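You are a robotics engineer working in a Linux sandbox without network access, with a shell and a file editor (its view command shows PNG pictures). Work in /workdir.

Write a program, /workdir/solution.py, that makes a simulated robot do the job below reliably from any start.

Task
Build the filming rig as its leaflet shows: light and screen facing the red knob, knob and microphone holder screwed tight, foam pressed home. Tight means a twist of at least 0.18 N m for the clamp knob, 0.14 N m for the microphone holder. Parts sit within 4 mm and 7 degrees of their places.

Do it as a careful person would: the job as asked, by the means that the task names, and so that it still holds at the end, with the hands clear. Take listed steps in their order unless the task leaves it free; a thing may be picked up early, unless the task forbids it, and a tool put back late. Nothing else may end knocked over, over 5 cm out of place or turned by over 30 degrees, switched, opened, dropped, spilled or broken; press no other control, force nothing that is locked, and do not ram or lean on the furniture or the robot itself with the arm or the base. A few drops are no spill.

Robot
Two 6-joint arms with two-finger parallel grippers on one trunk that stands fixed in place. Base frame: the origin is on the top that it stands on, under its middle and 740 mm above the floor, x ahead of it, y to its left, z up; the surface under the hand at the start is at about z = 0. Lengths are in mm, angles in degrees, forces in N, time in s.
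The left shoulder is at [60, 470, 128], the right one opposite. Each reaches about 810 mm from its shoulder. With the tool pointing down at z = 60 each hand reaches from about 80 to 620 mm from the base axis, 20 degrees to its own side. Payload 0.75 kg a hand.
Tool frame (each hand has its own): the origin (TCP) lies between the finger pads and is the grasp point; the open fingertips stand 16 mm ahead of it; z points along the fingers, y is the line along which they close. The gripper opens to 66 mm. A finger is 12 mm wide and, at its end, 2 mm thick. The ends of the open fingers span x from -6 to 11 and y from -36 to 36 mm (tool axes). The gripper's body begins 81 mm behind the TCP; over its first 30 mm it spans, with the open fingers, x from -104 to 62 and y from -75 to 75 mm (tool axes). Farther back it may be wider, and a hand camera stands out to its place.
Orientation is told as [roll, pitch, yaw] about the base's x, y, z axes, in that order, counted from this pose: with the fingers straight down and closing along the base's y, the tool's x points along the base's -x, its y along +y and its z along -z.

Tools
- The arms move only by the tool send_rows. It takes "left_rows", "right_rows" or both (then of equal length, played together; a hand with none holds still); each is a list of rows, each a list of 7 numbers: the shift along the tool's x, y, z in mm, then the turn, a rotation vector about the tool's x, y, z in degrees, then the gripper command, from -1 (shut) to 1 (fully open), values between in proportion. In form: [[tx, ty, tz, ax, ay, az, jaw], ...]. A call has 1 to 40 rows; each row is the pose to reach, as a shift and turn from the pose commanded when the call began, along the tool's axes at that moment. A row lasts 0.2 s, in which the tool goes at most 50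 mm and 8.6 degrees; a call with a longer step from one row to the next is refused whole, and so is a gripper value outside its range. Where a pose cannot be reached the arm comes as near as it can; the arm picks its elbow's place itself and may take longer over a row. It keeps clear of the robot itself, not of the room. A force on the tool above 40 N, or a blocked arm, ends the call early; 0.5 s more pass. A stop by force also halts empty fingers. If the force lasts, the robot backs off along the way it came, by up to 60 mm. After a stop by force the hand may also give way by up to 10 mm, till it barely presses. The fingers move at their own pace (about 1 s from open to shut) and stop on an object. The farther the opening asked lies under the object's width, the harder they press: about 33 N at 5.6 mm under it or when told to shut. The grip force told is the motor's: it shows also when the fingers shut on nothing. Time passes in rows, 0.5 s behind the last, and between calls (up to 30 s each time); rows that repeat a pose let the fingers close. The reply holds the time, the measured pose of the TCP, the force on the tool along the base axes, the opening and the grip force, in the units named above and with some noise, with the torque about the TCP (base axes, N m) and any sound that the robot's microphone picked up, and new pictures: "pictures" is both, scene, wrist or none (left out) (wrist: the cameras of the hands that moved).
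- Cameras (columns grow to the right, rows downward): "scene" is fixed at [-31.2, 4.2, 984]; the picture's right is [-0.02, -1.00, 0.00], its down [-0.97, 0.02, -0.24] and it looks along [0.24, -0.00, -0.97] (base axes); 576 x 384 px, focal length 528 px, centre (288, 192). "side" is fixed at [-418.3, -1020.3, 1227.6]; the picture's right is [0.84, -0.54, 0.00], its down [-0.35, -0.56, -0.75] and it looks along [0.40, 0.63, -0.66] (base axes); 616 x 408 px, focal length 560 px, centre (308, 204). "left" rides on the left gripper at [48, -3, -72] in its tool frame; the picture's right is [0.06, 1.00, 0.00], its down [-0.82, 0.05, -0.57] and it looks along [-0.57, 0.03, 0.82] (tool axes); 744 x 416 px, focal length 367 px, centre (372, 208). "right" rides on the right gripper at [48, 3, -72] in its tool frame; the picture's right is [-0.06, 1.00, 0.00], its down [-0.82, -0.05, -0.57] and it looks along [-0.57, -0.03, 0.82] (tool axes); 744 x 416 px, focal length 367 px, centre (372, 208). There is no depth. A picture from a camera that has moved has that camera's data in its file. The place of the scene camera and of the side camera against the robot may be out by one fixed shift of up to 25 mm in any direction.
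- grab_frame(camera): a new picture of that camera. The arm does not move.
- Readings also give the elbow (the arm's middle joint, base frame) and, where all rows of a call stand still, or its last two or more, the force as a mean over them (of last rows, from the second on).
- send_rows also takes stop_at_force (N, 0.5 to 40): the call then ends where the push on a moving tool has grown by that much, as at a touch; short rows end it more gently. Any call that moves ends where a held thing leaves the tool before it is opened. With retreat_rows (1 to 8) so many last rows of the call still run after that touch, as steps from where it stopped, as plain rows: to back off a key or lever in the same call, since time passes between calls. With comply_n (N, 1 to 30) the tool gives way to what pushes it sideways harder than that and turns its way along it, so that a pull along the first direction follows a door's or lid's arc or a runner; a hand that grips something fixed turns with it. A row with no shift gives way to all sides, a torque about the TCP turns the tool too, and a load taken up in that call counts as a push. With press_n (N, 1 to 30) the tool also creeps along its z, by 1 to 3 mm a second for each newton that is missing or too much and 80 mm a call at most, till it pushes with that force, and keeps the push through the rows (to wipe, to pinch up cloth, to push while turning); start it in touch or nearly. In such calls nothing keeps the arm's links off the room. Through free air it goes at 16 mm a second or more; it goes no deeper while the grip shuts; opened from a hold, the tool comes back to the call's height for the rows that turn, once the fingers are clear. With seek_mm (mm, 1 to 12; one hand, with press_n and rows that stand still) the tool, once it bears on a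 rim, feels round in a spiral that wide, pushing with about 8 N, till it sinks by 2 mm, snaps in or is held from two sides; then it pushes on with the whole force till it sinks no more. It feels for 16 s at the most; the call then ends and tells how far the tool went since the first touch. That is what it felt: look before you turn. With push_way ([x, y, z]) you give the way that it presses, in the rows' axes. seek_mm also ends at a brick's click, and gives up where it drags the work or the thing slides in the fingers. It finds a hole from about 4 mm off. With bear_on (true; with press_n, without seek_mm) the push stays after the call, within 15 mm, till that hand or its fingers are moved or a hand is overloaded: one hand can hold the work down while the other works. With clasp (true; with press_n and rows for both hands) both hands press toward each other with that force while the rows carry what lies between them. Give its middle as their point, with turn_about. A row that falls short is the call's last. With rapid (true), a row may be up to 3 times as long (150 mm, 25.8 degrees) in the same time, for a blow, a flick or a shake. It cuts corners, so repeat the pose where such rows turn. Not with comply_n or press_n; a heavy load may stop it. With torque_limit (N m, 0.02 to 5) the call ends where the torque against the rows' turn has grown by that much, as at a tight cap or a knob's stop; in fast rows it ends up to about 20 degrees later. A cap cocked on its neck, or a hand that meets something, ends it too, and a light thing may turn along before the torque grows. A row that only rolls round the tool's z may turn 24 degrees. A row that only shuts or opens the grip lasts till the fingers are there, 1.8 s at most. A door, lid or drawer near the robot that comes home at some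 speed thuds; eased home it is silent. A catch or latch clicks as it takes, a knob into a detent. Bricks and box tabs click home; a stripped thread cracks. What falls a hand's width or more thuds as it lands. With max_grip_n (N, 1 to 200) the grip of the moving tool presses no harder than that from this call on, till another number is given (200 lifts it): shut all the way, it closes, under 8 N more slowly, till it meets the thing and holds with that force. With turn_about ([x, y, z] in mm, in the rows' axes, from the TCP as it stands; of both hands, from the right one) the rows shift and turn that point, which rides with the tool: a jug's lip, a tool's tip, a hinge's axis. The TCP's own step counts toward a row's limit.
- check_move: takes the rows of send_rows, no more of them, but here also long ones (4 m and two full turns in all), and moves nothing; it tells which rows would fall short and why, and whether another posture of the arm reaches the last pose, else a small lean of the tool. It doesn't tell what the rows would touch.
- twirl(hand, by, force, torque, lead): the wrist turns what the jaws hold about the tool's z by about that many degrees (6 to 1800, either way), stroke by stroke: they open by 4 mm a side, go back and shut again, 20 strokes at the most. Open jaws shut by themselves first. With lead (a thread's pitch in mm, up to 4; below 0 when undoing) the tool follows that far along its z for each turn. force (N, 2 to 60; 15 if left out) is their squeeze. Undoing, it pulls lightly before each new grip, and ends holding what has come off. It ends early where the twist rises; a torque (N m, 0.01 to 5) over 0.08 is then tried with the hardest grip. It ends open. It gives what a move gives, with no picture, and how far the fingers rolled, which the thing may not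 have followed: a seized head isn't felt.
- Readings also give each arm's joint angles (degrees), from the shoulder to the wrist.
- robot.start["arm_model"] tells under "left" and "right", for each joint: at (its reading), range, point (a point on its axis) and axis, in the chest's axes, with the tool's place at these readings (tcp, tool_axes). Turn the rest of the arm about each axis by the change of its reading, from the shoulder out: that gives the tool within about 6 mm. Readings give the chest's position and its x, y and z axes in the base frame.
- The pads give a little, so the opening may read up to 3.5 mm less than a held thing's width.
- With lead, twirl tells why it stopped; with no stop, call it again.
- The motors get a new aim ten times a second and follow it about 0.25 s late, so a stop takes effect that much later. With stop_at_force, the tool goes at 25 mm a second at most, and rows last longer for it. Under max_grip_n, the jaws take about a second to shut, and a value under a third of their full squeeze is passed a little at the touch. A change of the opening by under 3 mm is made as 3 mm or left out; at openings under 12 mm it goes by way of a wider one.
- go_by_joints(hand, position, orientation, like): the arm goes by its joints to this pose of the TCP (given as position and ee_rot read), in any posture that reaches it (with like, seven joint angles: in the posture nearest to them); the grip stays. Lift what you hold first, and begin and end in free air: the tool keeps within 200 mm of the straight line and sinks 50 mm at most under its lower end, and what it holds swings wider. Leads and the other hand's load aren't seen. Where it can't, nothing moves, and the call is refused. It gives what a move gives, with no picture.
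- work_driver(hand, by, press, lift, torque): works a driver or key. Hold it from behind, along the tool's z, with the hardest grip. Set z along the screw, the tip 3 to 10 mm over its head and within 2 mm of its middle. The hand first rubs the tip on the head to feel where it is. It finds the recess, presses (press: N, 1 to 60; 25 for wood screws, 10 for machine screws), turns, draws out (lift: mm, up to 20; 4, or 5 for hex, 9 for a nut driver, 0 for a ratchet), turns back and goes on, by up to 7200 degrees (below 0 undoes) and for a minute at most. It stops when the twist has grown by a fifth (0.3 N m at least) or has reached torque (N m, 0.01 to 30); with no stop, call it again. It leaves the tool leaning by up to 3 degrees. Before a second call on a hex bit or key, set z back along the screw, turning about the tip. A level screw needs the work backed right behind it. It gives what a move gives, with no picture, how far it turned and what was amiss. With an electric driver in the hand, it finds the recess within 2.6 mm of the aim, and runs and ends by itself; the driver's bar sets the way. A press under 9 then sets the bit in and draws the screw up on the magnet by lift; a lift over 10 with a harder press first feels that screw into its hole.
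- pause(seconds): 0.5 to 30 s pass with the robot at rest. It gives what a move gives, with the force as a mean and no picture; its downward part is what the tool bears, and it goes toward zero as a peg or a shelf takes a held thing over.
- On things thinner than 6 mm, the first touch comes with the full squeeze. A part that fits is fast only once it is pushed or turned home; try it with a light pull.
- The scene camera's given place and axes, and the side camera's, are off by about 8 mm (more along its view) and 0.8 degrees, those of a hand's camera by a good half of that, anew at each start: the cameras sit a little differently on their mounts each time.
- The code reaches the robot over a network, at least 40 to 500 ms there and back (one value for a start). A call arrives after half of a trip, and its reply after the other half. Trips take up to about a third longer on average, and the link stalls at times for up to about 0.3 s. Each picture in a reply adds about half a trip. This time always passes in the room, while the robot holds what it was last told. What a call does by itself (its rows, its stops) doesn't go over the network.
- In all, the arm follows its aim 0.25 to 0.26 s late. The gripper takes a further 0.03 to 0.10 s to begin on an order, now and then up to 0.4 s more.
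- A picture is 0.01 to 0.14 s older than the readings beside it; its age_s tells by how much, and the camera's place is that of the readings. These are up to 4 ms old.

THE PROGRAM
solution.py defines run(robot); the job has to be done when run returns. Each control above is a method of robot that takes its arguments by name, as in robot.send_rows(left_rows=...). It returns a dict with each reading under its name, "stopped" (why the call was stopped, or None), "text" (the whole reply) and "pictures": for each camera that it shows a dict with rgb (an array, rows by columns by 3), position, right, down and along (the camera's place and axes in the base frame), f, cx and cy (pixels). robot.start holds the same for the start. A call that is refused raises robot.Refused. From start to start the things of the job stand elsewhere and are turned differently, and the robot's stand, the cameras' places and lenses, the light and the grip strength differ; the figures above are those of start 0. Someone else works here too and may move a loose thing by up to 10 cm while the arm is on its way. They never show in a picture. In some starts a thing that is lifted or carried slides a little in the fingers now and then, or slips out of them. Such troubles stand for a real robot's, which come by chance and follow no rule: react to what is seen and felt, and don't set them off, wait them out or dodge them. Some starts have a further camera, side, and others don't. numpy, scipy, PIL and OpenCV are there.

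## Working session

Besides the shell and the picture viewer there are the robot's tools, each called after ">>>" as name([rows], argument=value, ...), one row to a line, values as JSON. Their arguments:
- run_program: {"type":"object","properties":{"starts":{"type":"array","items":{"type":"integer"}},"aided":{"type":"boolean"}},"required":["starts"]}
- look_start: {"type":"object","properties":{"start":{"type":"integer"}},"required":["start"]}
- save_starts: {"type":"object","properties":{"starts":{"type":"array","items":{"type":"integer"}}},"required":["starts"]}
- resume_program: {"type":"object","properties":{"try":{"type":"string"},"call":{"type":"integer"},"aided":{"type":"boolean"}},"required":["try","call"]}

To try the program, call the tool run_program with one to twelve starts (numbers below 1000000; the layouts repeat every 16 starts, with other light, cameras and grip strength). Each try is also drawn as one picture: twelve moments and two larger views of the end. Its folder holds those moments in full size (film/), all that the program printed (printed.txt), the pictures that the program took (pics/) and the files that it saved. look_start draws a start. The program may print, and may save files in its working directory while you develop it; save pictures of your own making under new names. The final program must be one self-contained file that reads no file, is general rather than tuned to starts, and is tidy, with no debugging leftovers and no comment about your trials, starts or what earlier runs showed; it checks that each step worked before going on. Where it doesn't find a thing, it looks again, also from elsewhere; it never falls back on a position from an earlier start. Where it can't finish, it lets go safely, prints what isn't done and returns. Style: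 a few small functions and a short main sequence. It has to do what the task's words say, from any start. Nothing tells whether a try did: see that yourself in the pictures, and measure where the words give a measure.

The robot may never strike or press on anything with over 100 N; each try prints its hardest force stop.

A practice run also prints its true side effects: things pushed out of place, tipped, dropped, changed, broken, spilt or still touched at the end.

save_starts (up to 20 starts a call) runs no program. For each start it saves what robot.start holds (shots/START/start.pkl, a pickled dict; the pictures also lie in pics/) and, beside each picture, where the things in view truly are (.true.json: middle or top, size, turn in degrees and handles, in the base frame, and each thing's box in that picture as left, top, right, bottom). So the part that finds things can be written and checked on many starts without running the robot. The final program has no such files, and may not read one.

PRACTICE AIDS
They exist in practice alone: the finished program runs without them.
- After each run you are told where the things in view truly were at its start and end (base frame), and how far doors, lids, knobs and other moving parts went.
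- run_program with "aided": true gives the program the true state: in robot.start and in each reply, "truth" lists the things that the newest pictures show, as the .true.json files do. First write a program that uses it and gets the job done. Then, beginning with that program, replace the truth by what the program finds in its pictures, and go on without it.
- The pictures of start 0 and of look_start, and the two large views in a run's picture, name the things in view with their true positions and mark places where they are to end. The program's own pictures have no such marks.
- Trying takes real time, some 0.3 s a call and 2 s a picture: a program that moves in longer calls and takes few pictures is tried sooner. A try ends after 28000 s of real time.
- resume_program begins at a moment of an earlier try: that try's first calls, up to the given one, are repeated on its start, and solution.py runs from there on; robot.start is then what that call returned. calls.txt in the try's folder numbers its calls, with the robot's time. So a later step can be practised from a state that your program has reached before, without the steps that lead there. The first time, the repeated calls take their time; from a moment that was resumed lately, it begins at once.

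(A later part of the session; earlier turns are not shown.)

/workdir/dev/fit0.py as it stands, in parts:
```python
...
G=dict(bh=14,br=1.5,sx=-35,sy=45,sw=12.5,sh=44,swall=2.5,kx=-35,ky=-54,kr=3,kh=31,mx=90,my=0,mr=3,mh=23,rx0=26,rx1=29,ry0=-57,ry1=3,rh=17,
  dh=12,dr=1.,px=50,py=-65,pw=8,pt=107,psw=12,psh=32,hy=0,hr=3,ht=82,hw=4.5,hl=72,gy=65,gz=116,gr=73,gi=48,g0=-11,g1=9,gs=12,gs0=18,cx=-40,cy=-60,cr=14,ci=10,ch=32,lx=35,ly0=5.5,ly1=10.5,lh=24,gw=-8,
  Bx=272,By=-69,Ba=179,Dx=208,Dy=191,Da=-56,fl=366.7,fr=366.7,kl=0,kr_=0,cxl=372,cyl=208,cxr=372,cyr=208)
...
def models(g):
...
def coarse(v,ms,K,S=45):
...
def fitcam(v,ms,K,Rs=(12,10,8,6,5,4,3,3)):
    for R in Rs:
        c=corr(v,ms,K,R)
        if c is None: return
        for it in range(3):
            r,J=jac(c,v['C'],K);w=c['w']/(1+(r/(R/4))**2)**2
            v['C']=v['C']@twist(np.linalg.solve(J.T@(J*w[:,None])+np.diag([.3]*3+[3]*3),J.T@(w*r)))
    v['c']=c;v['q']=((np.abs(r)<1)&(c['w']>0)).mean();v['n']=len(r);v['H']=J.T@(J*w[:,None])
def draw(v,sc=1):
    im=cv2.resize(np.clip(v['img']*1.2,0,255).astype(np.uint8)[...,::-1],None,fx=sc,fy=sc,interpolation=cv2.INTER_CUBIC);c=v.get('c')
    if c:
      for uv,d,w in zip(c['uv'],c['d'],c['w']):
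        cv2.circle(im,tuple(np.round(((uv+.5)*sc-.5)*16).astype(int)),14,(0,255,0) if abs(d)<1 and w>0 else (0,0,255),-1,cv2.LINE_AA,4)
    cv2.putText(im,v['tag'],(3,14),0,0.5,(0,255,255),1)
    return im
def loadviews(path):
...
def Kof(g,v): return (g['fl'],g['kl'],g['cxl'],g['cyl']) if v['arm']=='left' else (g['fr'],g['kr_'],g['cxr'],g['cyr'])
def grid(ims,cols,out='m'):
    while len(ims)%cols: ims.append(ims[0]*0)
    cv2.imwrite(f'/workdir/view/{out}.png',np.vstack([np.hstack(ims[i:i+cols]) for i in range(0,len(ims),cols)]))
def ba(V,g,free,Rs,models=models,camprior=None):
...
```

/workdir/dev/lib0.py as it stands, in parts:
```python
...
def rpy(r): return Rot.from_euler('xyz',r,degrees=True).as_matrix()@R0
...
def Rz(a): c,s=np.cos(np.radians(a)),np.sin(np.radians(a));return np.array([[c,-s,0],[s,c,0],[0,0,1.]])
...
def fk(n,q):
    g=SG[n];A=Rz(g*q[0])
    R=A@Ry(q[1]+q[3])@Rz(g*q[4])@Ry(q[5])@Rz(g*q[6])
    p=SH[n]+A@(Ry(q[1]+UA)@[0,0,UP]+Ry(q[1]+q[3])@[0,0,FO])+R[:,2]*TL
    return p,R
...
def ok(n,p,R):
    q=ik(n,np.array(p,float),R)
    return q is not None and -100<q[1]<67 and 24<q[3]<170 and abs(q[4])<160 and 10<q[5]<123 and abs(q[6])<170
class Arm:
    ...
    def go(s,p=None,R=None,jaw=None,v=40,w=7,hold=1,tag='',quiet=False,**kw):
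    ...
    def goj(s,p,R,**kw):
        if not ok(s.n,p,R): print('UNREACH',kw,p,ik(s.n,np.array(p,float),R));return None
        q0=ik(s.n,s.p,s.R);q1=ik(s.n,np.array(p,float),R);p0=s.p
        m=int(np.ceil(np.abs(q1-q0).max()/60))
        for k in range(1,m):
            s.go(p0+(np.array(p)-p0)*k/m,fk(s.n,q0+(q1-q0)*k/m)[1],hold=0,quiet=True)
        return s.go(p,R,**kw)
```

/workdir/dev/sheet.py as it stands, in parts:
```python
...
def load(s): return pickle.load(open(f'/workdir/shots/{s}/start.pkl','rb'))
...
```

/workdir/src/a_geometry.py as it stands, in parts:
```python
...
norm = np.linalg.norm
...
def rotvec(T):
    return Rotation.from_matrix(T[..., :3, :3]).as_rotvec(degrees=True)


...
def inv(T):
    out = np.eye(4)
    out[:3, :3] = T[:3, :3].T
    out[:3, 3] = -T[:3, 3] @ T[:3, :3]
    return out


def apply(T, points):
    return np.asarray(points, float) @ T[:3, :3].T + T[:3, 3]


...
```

View /workdir/view/m.png

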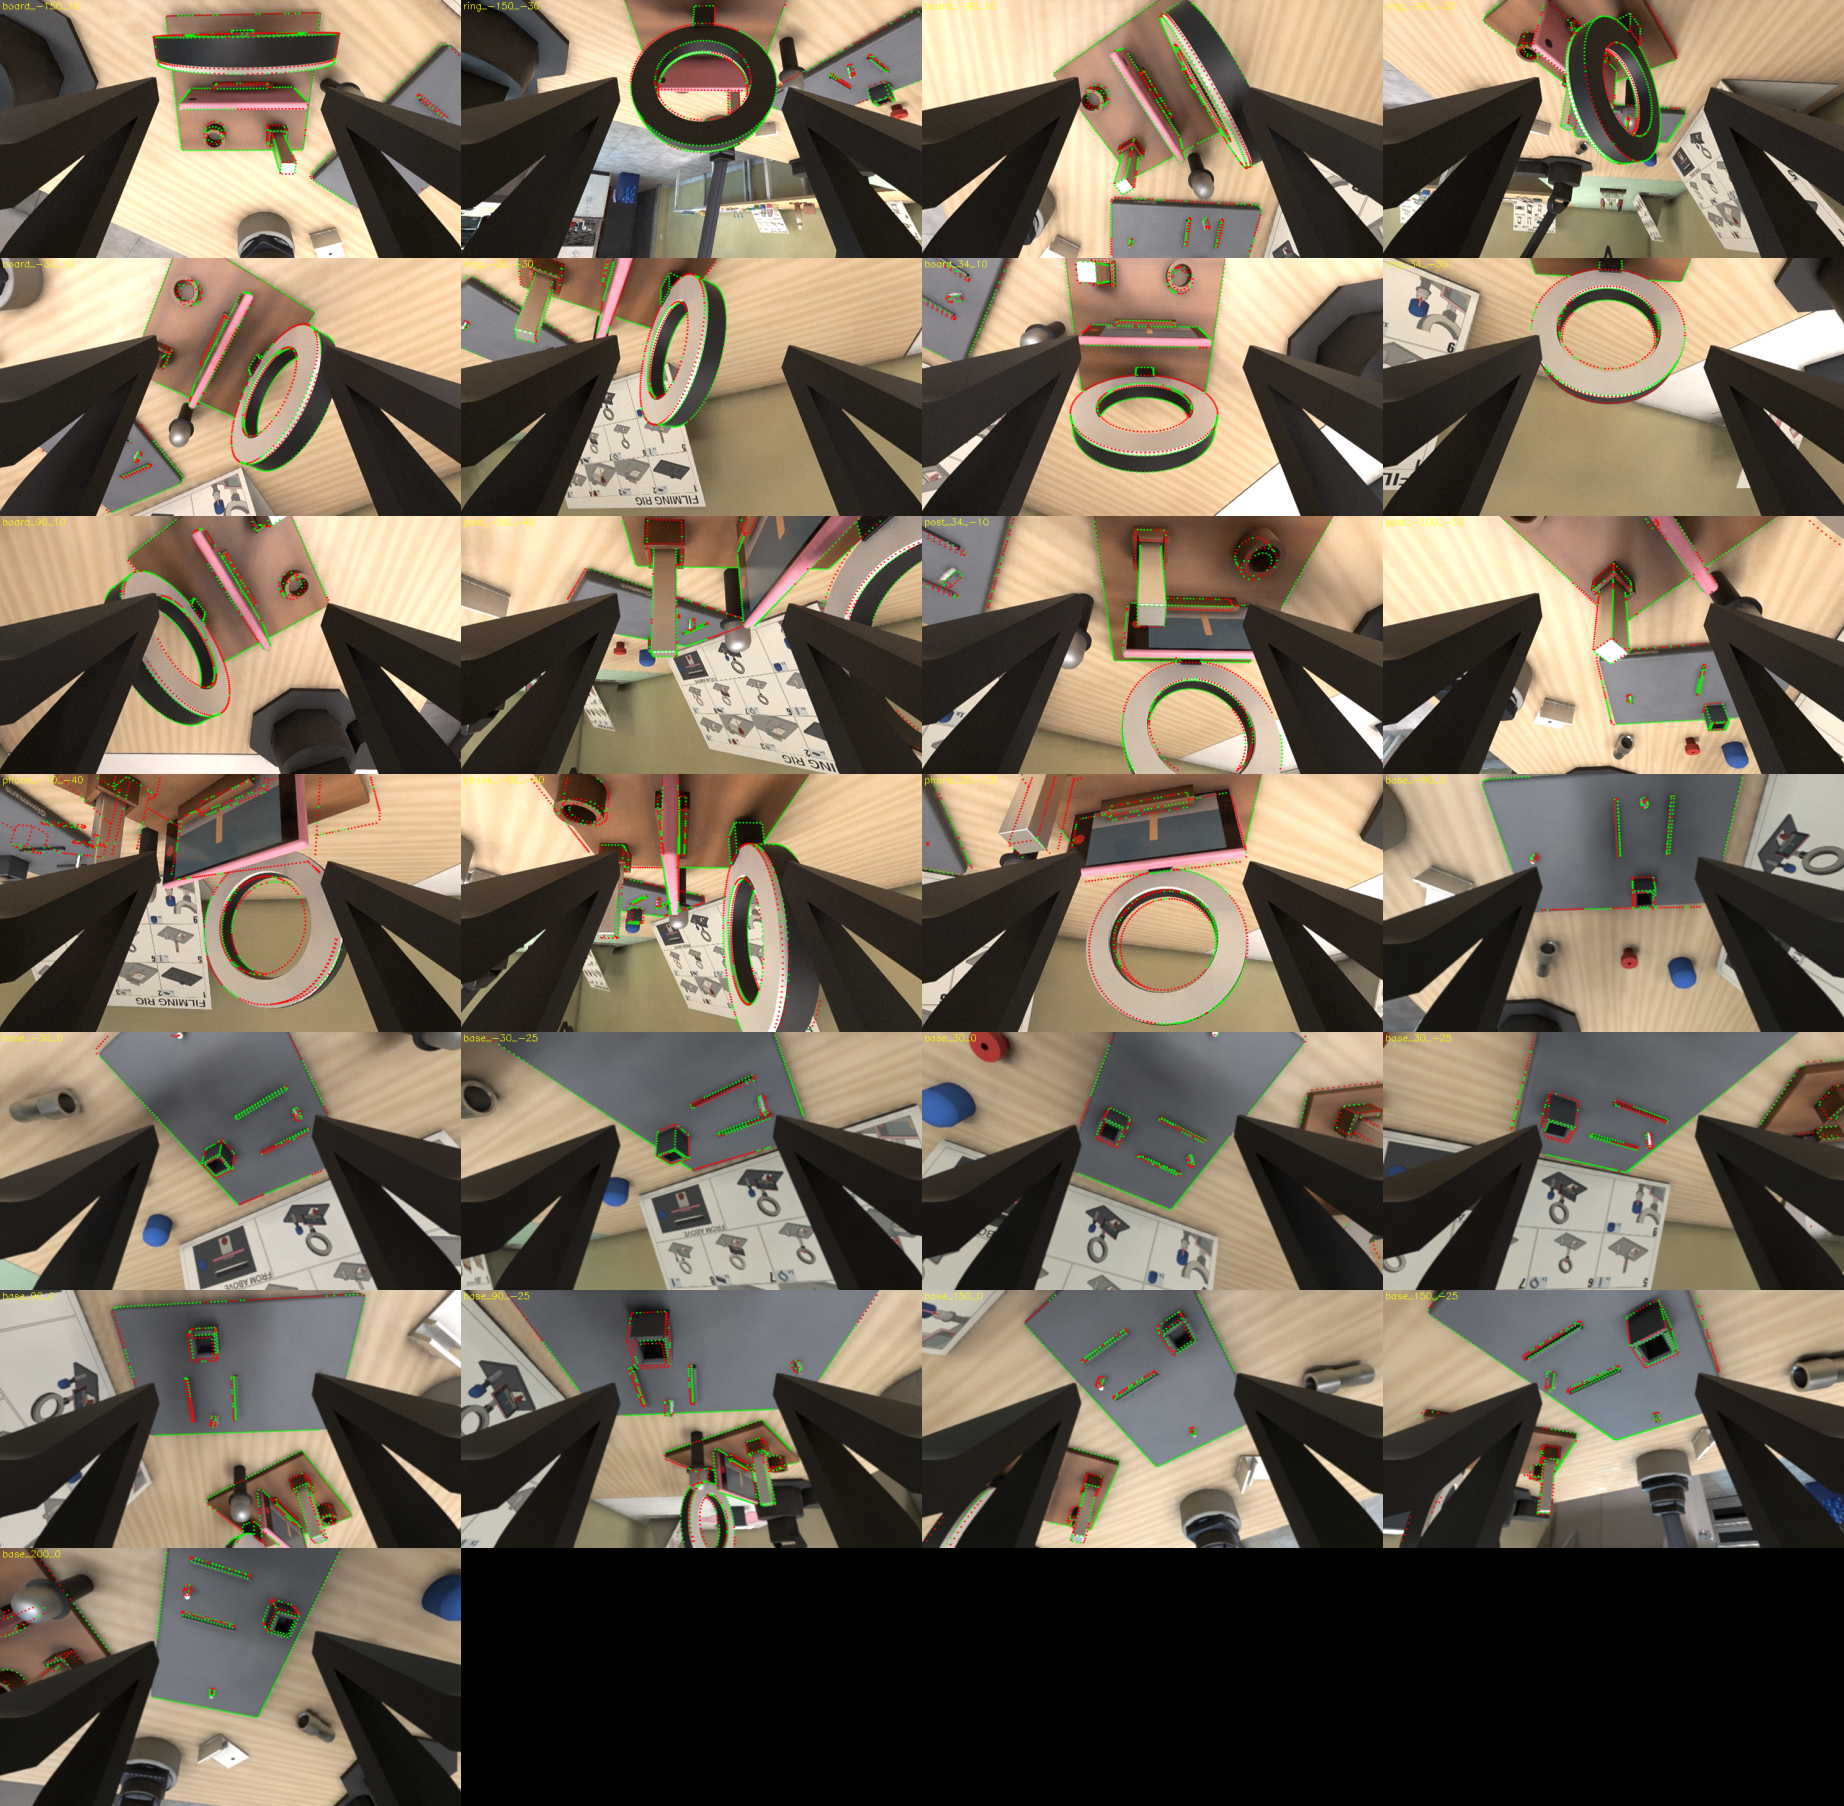

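```bash
cd /workdir; cat > /tmp/a.py <<'E'
import sys;sys.path.insert(0,'/workdir/dev')
from fit0 import *
V=pickle.load(open('data/V3.pkl','rb'))
g=dict(G);g.update(g0=-12,gi=47)
free=[k for k in G if k not in('Bx','By','Ba','cxl','cyl','cxr','cyr','fl','fr','kl','kr_','br','dr','hr')]
W=[v for v in V if v['q']>.45]
ba(W,g,free,(8,7,6,5,4))
for v in V:
    if v['q']<.5:
        v['C']=v['C0'];coarse(v,models(g),Kof(g,v))
    fitcam(v,models(g),Kof(g,v))
W=[v for v in V if v['q']>.5];print(len(W))
ba(W,g,free+['cxl','cyl','cxr','cyr','fl','fr','kl','kr_','br','dr','hr'],(5,4,3,3,2.5))
pickle.dump((V,g),open('data/V3b.pkl','wb'))
for v in V: fitcam(v,models(g),Kof(g,v),(3,3))
D={v['tag']:v for v in V}
grid([draw(D[t],2.2)[:700,330:1290] for t in ('base_150_-25','base_90_-25','phone_-56_-40','post_34_-10')],2)
E
export OMP_NUM_THREADS=1; time python3 /tmp/a.py
```

```text
8 med 1.006; 7 med 0.675; 6 med 0.52; 5 med 0.436; 4 med 0.395; 
bh=15.02(0.13) sx=-31.57(0.09) sy=47.69(0.07) sw=12.19(0.04) sh=44.34(0.16) swall=2.41(0.07) kx=-31.29(0.07) ky=-53.37(0.10) kr=1.57(0.06) kh=32.99(0.21) mx=92.53(0.17) my=-0.89(0.18) mr=2.12(0.11) mh=24.11(0.35) rx0=27.30(0.04) rx1=27.91(0.05) ry0=-55.50(0.12) ry1=4.82(0.14) rh=17.46(0.14) dh=11.69(0.12) px=50.04(0.06) py=-65.17(0.05) pw=7.84(0.02) pt=106.80(0.14) psw=13.67(0.05) psh=33.04(0.15) hy=0.06(0.04) ht=81.89(0.14) hw=4.51(0.03) hl=71.95(0.07) gy=65.22(0.07) gz=116.18(0.13) gr=72.64(0.04) gi=49.53(0.03) g0=-10.09(0.07) g1=10.16(0.07) gs=11.83(0.05) gs0=17.84(0.21) cx=-39.89(0.09) cy=-62.15(0.09) cr=13.39(0.06) ci=10.58(0.12) ch=33.11(0.17) lx=35.64(0.19) ly0=5.12(0.07) ly1=12.27(0.05) lh=25.76(0.18) gw=-6.09(0.07) Dx=208.38(0.13) Dy=192.58(0.12) Da=-56.32(0.03)
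23
5 med 0.347; 4 med 0.322; 3 med 0.305; 3 med 0.292; 2.5 med 0.279; 
bh=15.17(0.17) sx=-30.47(0.10) sy=48.07(0.07) sw=12.28(0.03) sh=43.79(0.18) swall=2.56(0.07) kx=-30.58(0.07) ky=-52.69(0.11) kr=1.52(0.07) kh=33.36(0.25) mx=91.65(0.17) my=-0.68(0.19) mr=2.08(0.12) mh=24.24(0.35) rx0=27.35(0.05) rx1=27.41(0.05) ry0=-55.06(0.14) ry1=5.29(0.14) rh=17.60(0.16) dh=12.11(0.17) px=49.93(0.07) py=-65.09(0.06) pw=7.78(0.02) pt=106.61(0.15) psw=13.94(0.03) psh=33.68(0.16) hy=-0.03(0.04) ht=82.16(0.20) hw=4.52(0.04) hl=71.95(0.12) gy=64.97(0.08) gz=116.11(0.15) gr=72.35(0.06) gi=49.61(0.05) g0=-10.06(0.07) g1=10.18(0.07) gs=11.83(0.05) gs0=17.95(0.23) cx=-39.69(0.11) cy=-62.47(0.10) cr=13.42(0.07) ci=10.65(0.13) ch=33.50(0.19) lx=35.61(0.22) ly0=5.29(0.08) ly1=12.70(0.05) lh=26.94(0.19) gw=-6.02(0.07) Dx=208.80(0.14) Dy=191.46(0.17) Da=-56.33(0.04) cxl=372.43(0.23) cyl=207.49(0.33) cxr=371.23(0.29) cyr=207.91(0.59) fl=367.31(0.37) fr=366.18(0.69) kl=0.0008(0.00) kr_=-0.0055(0.00) br=3.15(0.23) dr=2.18(0.22) hr=3.30(0.30)
real	2m36.960s
user	2m36.595s
sys	0m0.308s
```

View /workdir/view/m.png

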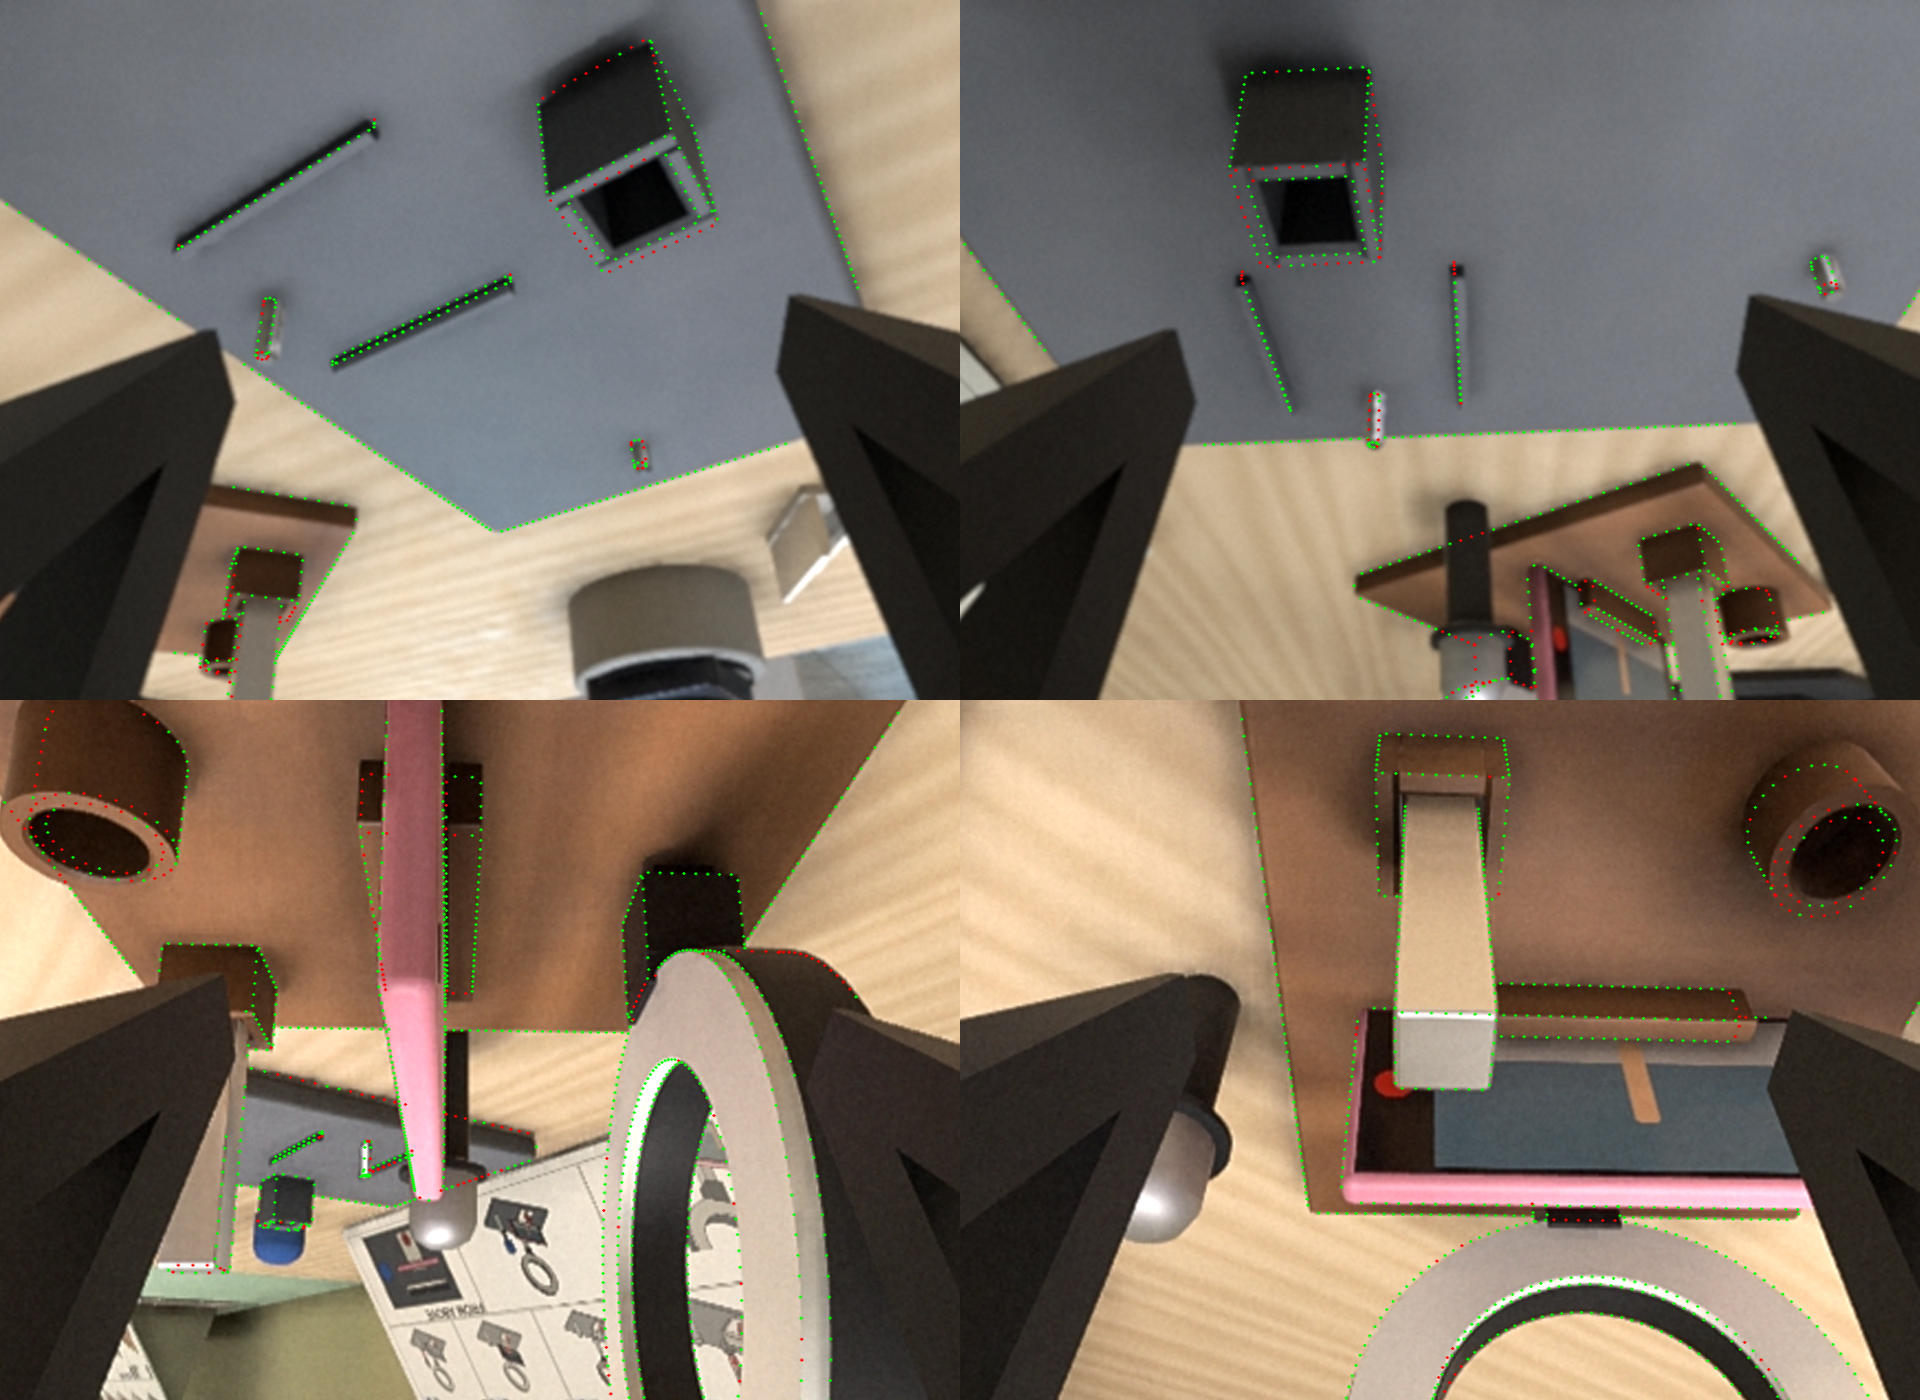

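```bash
cd /workdir
cat > dev/e3.py <<'E'
def run(robot):
    T={t['name']:t for t in robot.start['truth']}
    rng=np.random.default_rng(int(robot.start['left_position'][0]*10))
    L=Arm(robot,'left');R=Arm(robot,'right')
    L.go([L.p[0],L.p[1],280],quiet=True);L.goj([290,500,280],rpy([0,15,-30]),quiet=True);R.goj([290,-500,280],rpy([0,15,30]),quiet=True)
    for j in (1,0.3,-0.4,-1,1):
        R.go(jaw=j,pictures='wrist',tag=f'jaw{j}',hold=4,quiet=True)
        L.go(jaw=j,pictures='wrist',tag=f'jaw{j}',hold=4,quiet=True)
    B=np.array(T['filming rig base']['centre']);RB=Rz(T['filming rig base']['yaw'])
    obs=[(np.array(T['ring light']['centre'][:2]),150),(np.array([0,0]),110),(np.array(T['square post']['centre'][:2]),70),(np.array(T['microphone']['centre'][:2]),70)]
    xmax=T['leaflet']['centre'][0]-90
    for A in (R,L):
        k=0;home=A.p,A.R
        for it in range(5000):
            if k>=20: break
            near=k>=14
            c=B+RB@([[-30,48,10],[-30,-52,0],[91,0,0]][k%3] if near else rng.uniform(-30,30,3)*[1,1,0])
            Rt=Rot.from_rotvec(rng.normal(0,10,3)*[1,1,0],degrees=True).as_matrix()@Rz(rng.uniform(-180,180))@rpy([0,rng.uniform(-35,20),0])
            d=Rt@np.array([-np.sin(np.radians(22)),0,np.cos(np.radians(22))])
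            p=c-d*(rng.uniform(130,170) if near else rng.uniform(220,330))-Rt@np.array([48,0,-71]);hi=np.array([p[0],p[1],max(p[2],130)])
            if not(ok(A.n,p,Rt) and ok(A.n,hi+[0,0,10],Rt)) or p[2]<72: continue
            if k==0 and not ok(A.n,[p[0],p[1],250],Rt): continue
            pts=[p,p+Rt@[-90,0,-100],p+Rt@[50,0,-80],p+Rt@[0,60,-100],p+Rt@[0,-60,-100],p+Rt@[0,0,-200]]
            if any(np.linalg.norm(q[:2]-o)<r for q in pts for o,r in obs) or max(q[0]-0.5*q[2] for q in pts)>xmax-50: continue
            if k==0: A.goj([p[0],p[1],250],Rt,hold=0,quiet=True);first=A.p,A.R
            else:
                if A.p[2]<130: A.go([A.p[0],A.p[1],130],hold=0,quiet=True)
                A.goj(hi,Rt,hold=0,quiet=True)
            A.go(p,Rt,pictures='wrist',tag=f'base_{k}',hold=3,quiet=True)
            if k in (2,7):
                for j,e in enumerate(np.r_[np.eye(3),-np.eye(3)]):
                    A.go(p+e*20,hold=0,quiet=True);A.go(p,Rt,v=10,pictures='wrist',tag=f'base_{k}_back{j}',hold=3)
            if k==4:
                for e in np.r_[np.eye(3),-np.eye(3)][[0,3,2,5]]:
                    for j in range(7): A.go(A.p+e*1.5,tag='step')
            k+=1
        A.go([A.p[0],A.p[1],130],hold=0,quiet=True);A.goj(*first,quiet=True);A.goj(*home,quiet=True)
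    pickle.dump((L.log,R.log),open('log.pkl','wb'))
    print(' '*3000)
E
cat dev/lib0.py dev/e3.py > solution.py
```

```text
(no output)
```

>>> run_program(starts=[5,7,11], aided=true)

```text
start 5: the program ran to its end; ended at 459 s after 260 calls; force stops 0; side effects: none; picture: runs/004_start5/film.png
truly, at the start (base frame, mm): filming rig base middle [244.0, -46.0, 22.0], turned -17.0 degrees; square post middle [395.0, 157.0, 60.0], turned -76.0 degrees; ring light middle [510.0, 236.0, 104.0], turned -76.0 degrees; phone cradle middle [335.0, -429.0, 17.0], turned 73.0 degrees; phone middle [446.0, 220.0, 47.0], turned -76.0 degrees; microphone middle [209.0, 176.0, 45.0], turned -174.0 degrees; clamp knob middle [199.0, -340.0, 13.0], turned -170.0 degrees; microphone holder middle [445.0, -130.0, 14.0], turned 45.0 degrees; foam cover middle [431.0, -383.0, 21.0], turned -78.0 degrees; leaflet middle [618.0, -175.0, 133.0], turned -90.0 degrees; parts board middle [446.0, 220.0, 20.0], turned -76.0 degrees
truly, at the end (base frame, mm): filming rig base middle [244.0, -46.0, 22.0], turned -17.0 degrees; square post middle [395.0, 157.0, 60.0], turned -76.0 degrees; ring light middle [510.0, 236.0, 104.0], turned -76.0 degrees; phone cradle middle [335.0, -429.0, 17.0], turned 73.0 degrees; phone middle [446.0, 220.0, 47.0], turned -76.0 degrees; microphone middle [209.0, 176.0, 45.0], turned -174.0 degrees; clamp knob middle [199.0, -340.0, 13.0], turned -170.0 degrees; microphone holder middle [445.0, -130.0, 14.0], turned 45.0 degrees; foam cover middle [431.0, -383.0, 21.0], turned -78.0 degrees; parts board middle [446.0, 220.0, 20.0], turned -76.0 degrees

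start 7: the program ran to its end; ended at 437 s after 278 calls; force stops 0; side effects: none; picture: runs/004_start7/film.png
truly, at the start (base frame, mm): filming rig base middle [234.0, -31.0, 22.0], turned 176.0 degrees; square post middle [364.0, 168.0, 60.0], turned -69.0 degrees; ring light middle [468.0, 260.0, 104.0], turned -69.0 degrees; phone cradle middle [305.0, -421.0, 17.0], turned 46.0 degrees; phone middle [407.0, 237.0, 47.0], turned -69.0 degrees; microphone middle [229.0, 204.0, 45.0], turned 3.0 degrees; clamp knob middle [108.0, -256.0, 13.0], turned 178.0 degrees; microphone holder middle [385.0, -171.0, 14.0], turned -50.0 degrees; foam cover middle [415.0, -313.0, 21.0], turned -145.0 degrees; parts board middle [407.0, 237.0, 20.0], turned -69.0 degrees; leaflet middle [601.0, -126.0, 133.0], turned -92.0 degrees
truly, at the end (base frame, mm): filming rig base middle [234.0, -31.0, 22.0], turned 176.0 degrees; square post middle [364.0, 168.0, 60.0], turned -69.0 degrees; ring light middle [468.0, 260.0, 104.0], turned -69.0 degrees; phone cradle middle [305.0, -421.0, 17.0], turned 46.0 degrees; phone middle [407.0, 237.0, 47.0], turned -69.0 degrees; microphone middle [229.0, 204.0, 45.0], turned 3.0 degrees; clamp knob middle [108.0, -256.0, 13.0], turned 178.0 degrees; microphone holder middle [385.0, -171.0, 14.0], turned -50.0 degrees; foam cover middle [415.0, -313.0, 21.0], turned -145.0 degrees; label feeder middle [260.0, 808.0, 38.0], turned -90.0 degrees; parts board middle [407.0, 237.0, 20.0], turned -69.0 degrees

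start 11: the program ran to its end; ended at 423 s after 268 calls; force stops 0; side effects: none; picture: runs/004_start11/film.png
truly, at the start (base frame, mm): filming rig base middle [270.0, -79.0, 22.0], turned 18.0 degrees; square post middle [358.0, 242.0, 60.0], turned -123.0 degrees; ring light middle [495.0, 213.0, 104.0], turned -123.0 degrees; phone cradle middle [216.0, -286.0, 17.0], turned -36.0 degrees; phone middle [440.0, 248.0, 47.0], turned -123.0 degrees; microphone middle [212.0, 200.0, 45.0], turned 35.0 degrees; clamp knob middle [428.0, -313.0, 13.0], turned 176.0 degrees; microphone holder middle [336.0, -268.0, 14.0], turned 25.0 degrees; foam cover middle [417.0, -249.0, 21.0], turned -103.0 degrees; parts board middle [440.0, 248.0, 20.0], turned -123.0 degrees; leaflet middle [585.0, -288.0, 133.0], turned -93.0 degrees
truly, at the end (base frame, mm): filming rig base middle [270.0, -79.0, 22.0], turned 18.0 degrees; square post middle [358.0, 242.0, 60.0], turned -123.0 degrees; ring light middle [495.0, 213.0, 104.0], turned -123.0 degrees; phone cradle middle [216.0, -286.0, 17.0], turned -36.0 degrees; phone middle [440.0, 248.0, 47.0], turned -123.0 degrees; microphone middle [212.0, 200.0, 45.0], turned 35.0 degrees; clamp knob middle [428.0, -313.0, 13.0], turned 176.0 degrees; microphone holder middle [336.0, -268.0, 14.0], turned 25.0 degrees; foam cover middle [417.0, -249.0, 21.0], turned -103.0 degrees; parts board middle [440.0, 248.0, 20.0], turned -123.0 degrees; leaflet middle [585.0, -288.0, 133.0], turned -93.0 degrees
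```

```bash
cd /workdir; ls runs; grep -v '^ *$' runs/*_start5/printed.txt | sed -e 's/\] \[[^e]*err/] err/' -e 's/gap.*//' | head -42
```

```text
002_start0
003_start0
004_start11
004_start5
004_start7
base_2_back0 r cmd [ 225.  -159.2  182.5] err [ 2.1  0.3 -3.3] [-0.7  0.3 -0.3] dq [-0.3  0.8 -0.3 -0.   0.3 -0. ] F [5.4, 7.3, 3.4] 
base_2_back1 r cmd [ 225.  -159.2  182.5] err [ 0.8  1.5 -4. ] [-0.8  0.1 -0.1] dq [ 0.2  1.  -0.3 -0.3  0.2  0.4] F [4.2, 8.7, 2.5] 
base_2_back2 r cmd [ 225.  -159.2  182.5] err [0.5 0.7 0.6] [-0.2 -0.2 -0.2] dq [ 0.1  0.2 -0.3 -0.3  0.3  0.4] F [2.6, 6.2, 3.4] 
base_2_back3 r cmd [ 225.  -159.2  182.5] err [-2.  -3.6  1.2] [-0.1 -0.4  0.1] dq [ 0.2 -0.9  0.7 -0.4  0.1  0.2] F [-3.6, -6.6, -2.7] 
base_2_back4 r cmd [ 225.  -159.2  182.5] err [-1.  -3.2  1.4] [ 0.  -0.2 -0.1] dq [ 0.  -0.7  0.5 -0.2  0.1 -0. ] F [-2.9, -8.2, -4.1] 
base_2_back5 r cmd [ 225.  -159.2  182.5] err [-0.5 -1.8 -2.8] [-0.3 -0.  -0. ] dq [ 0.  -0.1  0.6 -0.2 -0.2 -0. ] F [-1.2, -3.9, -5.0] 
step r cmd [ 301.5 -191.9   97.1] err [-1.2  1.   4.5] [ 0.5 -0.4  0.3] dq [ 0.1 -0.6  0.  -0.   0.3 -0.1] F [-2.5, -1.6, 1.4] 
step r cmd [ 303.  -191.9   97.1] err [-2.6  0.5  2.4] [ 0.3 -0.1  0.3] dq [ 0.3 -0.6  0.3  0.1  0.2 -0.1] F [-6.4, -1.9, 0.0] 
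step r cmd [ 304.5 -191.9   97.1] err [-3.1  0.5  2.3] [ 0.3 -0.1  0.1] dq [ 0.2 -0.7  0.5  0.1  0.  -0.2] F [-8.4, -2.2, 0.5] 
step r cmd [ 306.  -191.9   97.1] err [-2.4  1.   1.7] [ 0.3 -0.2  0.1] dq [ 0.3 -0.5  0.3  0.2 -0.1 -0.2] F [-8.7, -2.4, -0.5] 
step r cmd [ 307.5 -191.9   97.1] err [-3.1  1.   2.5] [ 0.4 -0.1  0.2] dq [ 0.3 -0.6  0.4  0.3 -0.  -0.2] F [-8.5, -2.8, -0.4] 
step r cmd [ 309.  -191.9   97.1] err [-2.4  0.9  2.3] [ 0.4 -0.1  0.2] dq [ 0.3 -0.5  0.4  0.3 -0.  -0.3] F [-8.2, -3.2, -0.5] 
step r cmd [ 310.5 -191.9   97.1] err [-2.5  1.3  1.9] [ 0.4 -0.1  0.2] dq [ 0.3 -0.5  0.4  0.3 -0.1 -0.3] F [-8.3, -2.5, 0.4] 
step r cmd [ 309.  -191.9   97.1] err [-1.   1.2  1.9] [ 0.4 -0.1  0.2] dq [ 0.2 -0.3  0.1  0.2  0.1 -0.3] F [-3.0, -1.4, -0.2] 
step r cmd [ 307.5 -191.9   97.1] err [0.5 1.2 1.9] [ 0.4 -0.1  0.2] dq [ 0.1 -0.1 -0.3  0.2  0.2 -0.2] F [0.8, 0.7, 0.5] 
step r cmd [ 306.  -191.9   97.1] err [2.  1.2 1.9] [ 0.4 -0.1  0.2] dq [-0.   0.1 -0.6  0.1  0.3 -0.2] F [3.2, 0.6, 0.9] 
step r cmd [ 304.5 -191.9   97.1] err [2.3 0.7 0.9] [0.3 0.  0.2] dq [-0.1  0.3 -0.7  0.   0.4 -0.2] F [3.6, 1.3, 1.5] 
step r cmd [ 303.  -191.9   97.1] err [ 1.8  0.2 -0.5] [0.1 0.4 0.1] dq [-0.1  0.5 -0.6 -0.   0.5 -0.1] F [6.9, 1.6, 0.4] 
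step r cmd [ 301.5 -191.9   97.1] err [ 1.8  0.1 -2.1] [-0.   0.5  0.1] dq [-0.2  0.8 -0.5 -0.   0.4 -0.1] F [7.6, 2.1, -0.3] 
step r cmd [ 300.  -191.9   97.1] err [ 1.8  0.2 -3. ] [-0.1  0.7  0.1] dq [-0.2  1.  -0.6 -0.1  0.4 -0.1] F [7.0, 2.0, -0.3] 
step r cmd [ 300.  -191.9   98.6] err [ 1.5  0.4 -4.5] [-0.2  0.8  0.1] dq [-0.1  1.1 -0.5 -0.   0.3 -0.1] F [8.9, 3.2, -2.5] 
step r cmd [ 300.  -191.9  100.1] err [ 1.5  0.4 -6. ] [-0.2  0.9  0. ] dq [-0.1  1.3 -0.4  0.1  0.1 -0.3] F [6.3, 2.2, -3.7] 
step r cmd [ 300.  -191.9  101.6] err [ 1.1  0.6 -5.5] [-0.1  0.9  0. ] dq [-0.1  1.2 -0.3  0.2  0.1 -0.3] F [6.1, 2.9, -3.8] 
step r cmd [ 300.  -191.9  103.1] err [ 0.8  0.5 -6.2] [-0.1  1.  -0.1] dq [-0.1  1.3 -0.2  0.3  0.  -0.1] F [4.8, 2.0, -4.4] 
step r cmd [ 300.  -191.9  104.6] err [ 0.2  0.2 -6.1] [-0.3  1.1 -0.1] dq [-0.1  1.2 -0.1  0.2  0.1 -0.1] F [2.9, 1.1, -4.7] 
step r cmd [ 300.  -191.9  106.1] err [-0.   0.1 -7.2] [-0.3  1.1 -0.1] dq [-0.1  1.3  0.   0.3 -0.  -0.3] F [3.5, 1.8, -4.4] 
step r cmd [ 300.  -191.9  107.6] err [-0.7 -0.1 -7.7] [-0.3  1.3 -0.2] dq [-0.1  1.3  0.2  0.3  0.  -0.2] F [0.4, -1.3, -5.6] 
step r cmd [ 300.  -191.9  106.1] err [-0.8 -0.1 -6.2] [-0.3  1.3 -0.2] dq [-0.1  1.1  0.   0.2  0.2  0.1] F [1.3, 0.7, -3.5] 
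step r cmd [ 300.  -191.9  104.6] err [-0.8 -0.1 -4.7] [-0.3  1.3 -0.1] dq [-0.1  0.9 -0.1  0.1  0.4  0.2] F [2.4, 0.8, -3.2] 
step r cmd [ 300.  -191.9  103.1] err [-0.4 -0.1 -3.3] [-0.3  1.1  0. ] dq [-0.1  0.8 -0.2  0.1  0.4  0.2] F [2.6, 0.4, -1.4] 
step r cmd [ 300.  -191.9  101.6] err [-0.   0.1 -1.9] [-0.2  0.9  0.1] dq [-0.1  0.6 -0.3 -0.   0.5  0.2] F [2.1, -0.3, -0.9] 
step r cmd [ 300.  -191.9  100.1] err [ 0.6  0.2 -0.7] [0.1 0.4 0.2] dq [-0.1  0.4 -0.4 -0.   0.5  0. ] F [4.3, 1.3, 0.1] 
step r cmd [ 300.  -191.9   98.6] err [1.  0.4 0.8] [0.1 0.3 0.3] dq [-0.1  0.2 -0.5 -0.1  0.6  0.1] F [3.8, 0.6, 0.3] 
step r cmd [ 300.  -191.9   97.1] err [1.3 0.5 2.4] [0.2 0.1 0.1] dq [-0.1  0.1 -0.6 -0.1  0.6  0.2] F [2.1, 1.3, 1.6] 
base_7_back0 r cmd [182.4 -80.9 191. ] err [ 2.1  2.  -1.5] [-0.5 -0.2  0. ] dq [-0.   0.7 -0.8 -0.3  0.3  0. ] F [3.2, 6.4, 3.2] 
base_7_back1 r cmd [182.4 -80.9 191. ] err [-1.2  3.1 -7.5] [-1.3  0.   0.1] dq [ 0.5  1.5 -0.6 -0.4  0.4  0.4] F [3.5, 10.8, 3.0] 
base_7_back2 r cmd [182.4 -80.9 191. ] err [-0.6  2.  -4.9] [-1.  -0.1  0.1] dq [ 0.4  1.  -0.5 -0.4  0.4  0.3] F [1.6, 9.3, 3.5] 
base_7_back3 r cmd [182.4 -80.9 191. ] err [-1.4 -0.8 -4.6] [-0.9 -0.3  0.1] dq [ 0.5  0.4  0.3 -0.5  0.   0.4] F [-3.0, -4.6, -4.5] 
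base_7_back4 r cmd [182.4 -80.9 191. ] err [ 0.4 -2.4  2.2] [ 0.1 -0.5  0. ] dq [ 0.1 -0.6  0.3 -0.4  0.   0.1] F [-1.7, -8.9, -4.4] 
base_7_back5 r cmd [182.4 -80.9 191. ] err [ 0.3 -1.4 -3.3] [-0.5 -0.3 -0. ] dq [ 0.1  0.1  0.3 -0.4 -0.1  0.1] F [-0.7, -6.4, -4.5] 
base_2_back0 l cmd [322.    7.8 198.6] err [  2.1  -0.7 -13.7] [1.2 0.9 0. ] dq [-0.2  1.6 -0.1  0.1  0.  -0.2] F [9.7, -14.1, 4.1] 
base_2_back1 l cmd [322.    7.8 198.6] err [0.2 3.  4.6] [-0.7 -0.3  0. ] dq [-0.2 -1.1  1.1  0.2 -0.7 -0.3] F [-7.7, 11.8, -5.5] 
```

```bash
cd /workdir; cat > dev/fit1.py <<'E'
import sys;sys.path.insert(0,'/workdir/dev')
from fit0 import *
def truth(s): 
    d={}
    for c in('scene','side'): d.update({t['name']:t for t in json.load(open(f'/workdir/shots/{s}/pics/000_{c}.true.json'))['things']})
    return d
G.update(bh=15,br=3,sx=-30,sy=48,sw=12.3,swall=2.5,kx=-30,ky=-52,kr=2.8,kh=33,mx=92,my=0,mr=2.8,mh=25,rx0=26,rx1=29,ry0=-55,ry1=5,rh=18,dr=2,pw=7.9,psw=14,psh=34,gr=72.5,gi=49.6,g0=-10,g1=10,gw=-6,gs=11.9,cx=-45,cy=-62,cr=14.5,ci=10.5,ch=34,lx=40,ly0=5.2,ly1=13,lh=27)
def geom(s):
    T=truth(s);g=dict(G);b=T['filming rig base'];d=T['phone']
    g.update(Bx=b['centre'][0],By=b['centre'][1],Ba=b['yaw'],Dx=d['centre'][0],Dy=d['centre'][1],Da=d['yaw']);return g
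if __name__=='__main__':
  for s in map(int,sys.argv[1:]):
    g=geom(s);ms=models(g)
    V=[v for v in loadviews(f'runs/004_start{s}/log.pkl') if v['tag'].startswith('base')]
    for v in V:
        coarse(v,ms,Kof(g,v),60);fitcam(v,ms,Kof(g,v))
    W=[v for v in V if v.get('q',0)>.5];print(s,len(V),len(W))
    ba([v for v in W if 'back' not in v['tag']],g,['Dx','Dy','Da','bh','br','sx','sy','sw','sh','swall','kx','ky','kh','mx','my','mh','ry0','ry1'],(5,4,3,2.5))
    for v in V: fitcam(v,models(g),Kof(g,v),(5,4,3,2.5))
    pickle.dump((V,g),open(f'data/V4_{s}.pkl','wb'))
E
export OMP_NUM_THREADS=1; (python3 dev/fit1.py 5 > /tmp/o5 & python3 dev/fit1.py 7 11 >/tmp/o7; wait); cat /tmp/o5 /tmp/o7
cat > /tmp/a.py <<'E'
import sys;sys.path.insert(0,'/workdir/dev')
from fit1 import *
np.set_printoptions(suppress=True,linewidth=200)
V,g=pickle.load(open('data/V4_5.pkl','rb'))
for v in V[:32]:
    p,R=fk(v['arm'],v['q7']);E=v['C']@inv(v['C0'])
    print(v['tag'][5:],v['n'],round(v['q'],2),'tcp err',(apply(E,p)-p).round(1),'rot',rotvec(E).round(1),np.delete(v['q7'],2).round().astype(int))
E
python3 /tmp/a.py
```

```text
5 64 64
5 med 0.282; 4 med 0.23; 3 med 0.207; 2.5 med 0.192; 
Dx=447.74(0.14) Dy=219.09(0.13) Da=-76.83(0.05) bh=15.42(0.06) br=3.64(0.10) sx=-30.09(0.06) sy=48.12(0.04) sw=12.40(0.02) sh=43.53(0.07) swall=2.51(0.03) kx=-30.03(0.04) ky=-51.96(0.06) kh=33.39(0.15) mx=92.36(0.08) my=-0.21(0.10) mh=24.49(0.21) ry0=-55.08(0.10) ry1=5.19(0.08)
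7 64 64
5 med 0.294; 4 med 0.222; 3 med 0.198; 2.5 med 0.181; 
Dx=408.39(0.11) Dy=236.12(0.10) Da=-69.72(0.04) bh=15.22(0.06) br=3.83(0.10) sx=-30.09(0.05) sy=48.15(0.04) sw=12.43(0.02) sh=43.21(0.07) swall=2.51(0.03) kx=-29.88(0.05) ky=-52.03(0.06) kh=32.98(0.15) mx=92.00(0.07) my=0.06(0.07) mh=25.54(0.19) ry0=-55.16(0.08) ry1=5.14(0.09)
11 64 64
5 med 0.32; 4 med 0.281; 3 med 0.259; 2.5 med 0.243; 
Dx=441.86(0.16) Dy=248.00(0.17) Da=-123.19(0.07) bh=15.53(0.06) br=3.83(0.11) sx=-30.08(0.06) sy=48.11(0.04) sw=12.39(0.02) sh=43.77(0.07) swall=2.49(0.03) kx=-30.01(0.04) ky=-52.09(0.07) kh=33.32(0.13) mx=92.07(0.08) my=-0.30(0.09) mh=25.48(0.18) ry0=-55.19(0.11) ry1=5.05(0.08)
0 389 0.79 tcp err [-6.9 -3.6 -3.9] rot [-0.7 -1.6 -1.6] [67 22 73 10 82 17]
1 423 0.76 tcp err [-5.9 -2.4 -3.7] rot [-0.6 -1.6 -1.7] [65 19 80  8 73 -4]
2 317 0.88 tcp err [ 1.6 -1.  -4.1] rot [-0.5 -1.8 -1.5] [  57   28   56   10   85 -100]
2_back0 328 0.88 tcp err [ 1.3 -0.4 -5. ] rot [-0.6 -1.7 -1.5] [  56   30   56   10   86 -100]
2_back1 314 0.88 tcp err [ 1.2 -0.6 -4.2] rot [-0.5 -1.8 -1.4] [  56   28   57   10   85 -100]
2_back2 312 0.87 tcp err [ 1.1 -0.9 -4.1] rot [-0.5 -1.8 -1.4] [  56   28   56   10   86 -100]
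2_back3 317 0.88 tcp err [ 1.5 -1.4 -4.1] rot [-0.4 -1.8 -1.5] [  57   28   57   10   85 -100]
2_back4 330 0.88 tcp err [ 1.4 -0.9 -4.5] rot [-0.6 -1.7 -1.5] [  57   30   56   10   85 -100]
2_back5 331 0.87 tcp err [ 1.  -0.3 -4.5] rot [-0.5 -1.8 -1.5] [  57   30   56   10   85 -100]
3 394 0.84 tcp err [-6.4 -3.5 -3.3] rot [-0.6 -1.6 -1.8] [70  9 91  4 67 17]
4 393 0.85 tcp err [ 0.9 -0.2 -4.4] rot [-0.4 -1.9 -1.7] [ 58  19  82  13  64 -94]
5 425 0.82 tcp err [-7.3 -5.4 -4.1] rot [-0.8 -1.2 -1.3] [ 68  34  41   9 109  31]
6 337 0.83 tcp err [-0.8 -2.1 -2.1] rot [-0.2 -1.7 -1.8] [ 72  31  42 -12  99 -81]
7 301 0.84 tcp err [-5.9 -3.6 -4. ] rot [-0.5 -1.1 -2. ] [ 79  27  57 -11  92  15]
7_back0 301 0.82 tcp err [-5.7 -3.6 -4. ] rot [-0.5 -1.1 -2. ] [ 79  27  57 -11  92  15]
7_back1 260 0.84 tcp err [-5.4 -3.5 -4.1] rot [-0.5 -1.  -2. ] [ 79  25  58 -11  92  15]
7_back2 268 0.86 tcp err [-5.9 -4.1 -4.2] rot [-0.4 -1.1 -2. ] [ 79  26  57 -11  92  15]
7_back3 297 0.84 tcp err [-5.5 -3.7 -3.8] rot [-0.5 -1.  -2. ] [ 79  26  58 -11  92  16]
7_back4 304 0.86 tcp err [-6.2 -3.6 -4. ] rot [-0.5 -1.1 -2. ] [ 79  27  57 -11  92  15]
7_back5 307 0.84 tcp err [-5.5 -3.7 -3.7] rot [-0.4 -1.  -2.1] [ 79  27  58 -11  92  16]
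8 379 0.89 tcp err [ 0.9 -0.7 -4.6] rot [-0.5 -1.8 -1.6] [  60   26   67   12   79 -102]
9 270 0.77 tcp err [-5.9 -3.2 -3.8] rot [-0.5 -1.  -2. ] [ 78  35  46 -13  97  14]
10 377 0.85 tcp err [-5.5 -1.8 -3.8] rot [-0.4 -1.3 -2.2] [ 81   6  96 -20  64  -7]
11 320 0.81 tcp err [-6.6 -5.8 -2.7] rot [-0.7 -1.8 -1.7] [69  8 92  7 59 40]
12 495 0.8 tcp err [-1.6 -9.8  0.3] rot [-0.7 -1.5 -1.9] [ 77  14  82  -7  60 148]
13 388 0.86 tcp err [-0.3 -4.8 -0.8] rot [-0.8 -2.3 -1.9] [  73   15   72   -6   72 -153]
14 225 0.87 tcp err [-6.  -2.5 -3.8] rot [-0.3 -2.  -1.9] [ 63  31  76   1  48 -22]
15 382 0.8 tcp err [ 1.  -1.  -2.9] rot [-0.6 -1.2 -2.2] [ 75  31  68 -11  83 -95]
16 272 0.72 tcp err [-3.5  1.5 -4.9] rot [-2.2 -0.9 -1.8] [ 69  36  65  16  70 -22]
17 188 0.87 tcp err [-4.3  4.5 -0.2] rot [-1.5  0.1 -4.1] [ 67  28  82 -10  43  15]
18 476 0.76 tcp err [-5.9 -1.2 -4.4] rot [-0.8 -1.2 -1.7] [ 67  41  48   4 104 -12]
19 308 0.88 tcp err [-7.4 -3.7 -4.2] rot [-0.4 -2.2 -1.6] [ 73  17 100  13  30 -10]
```

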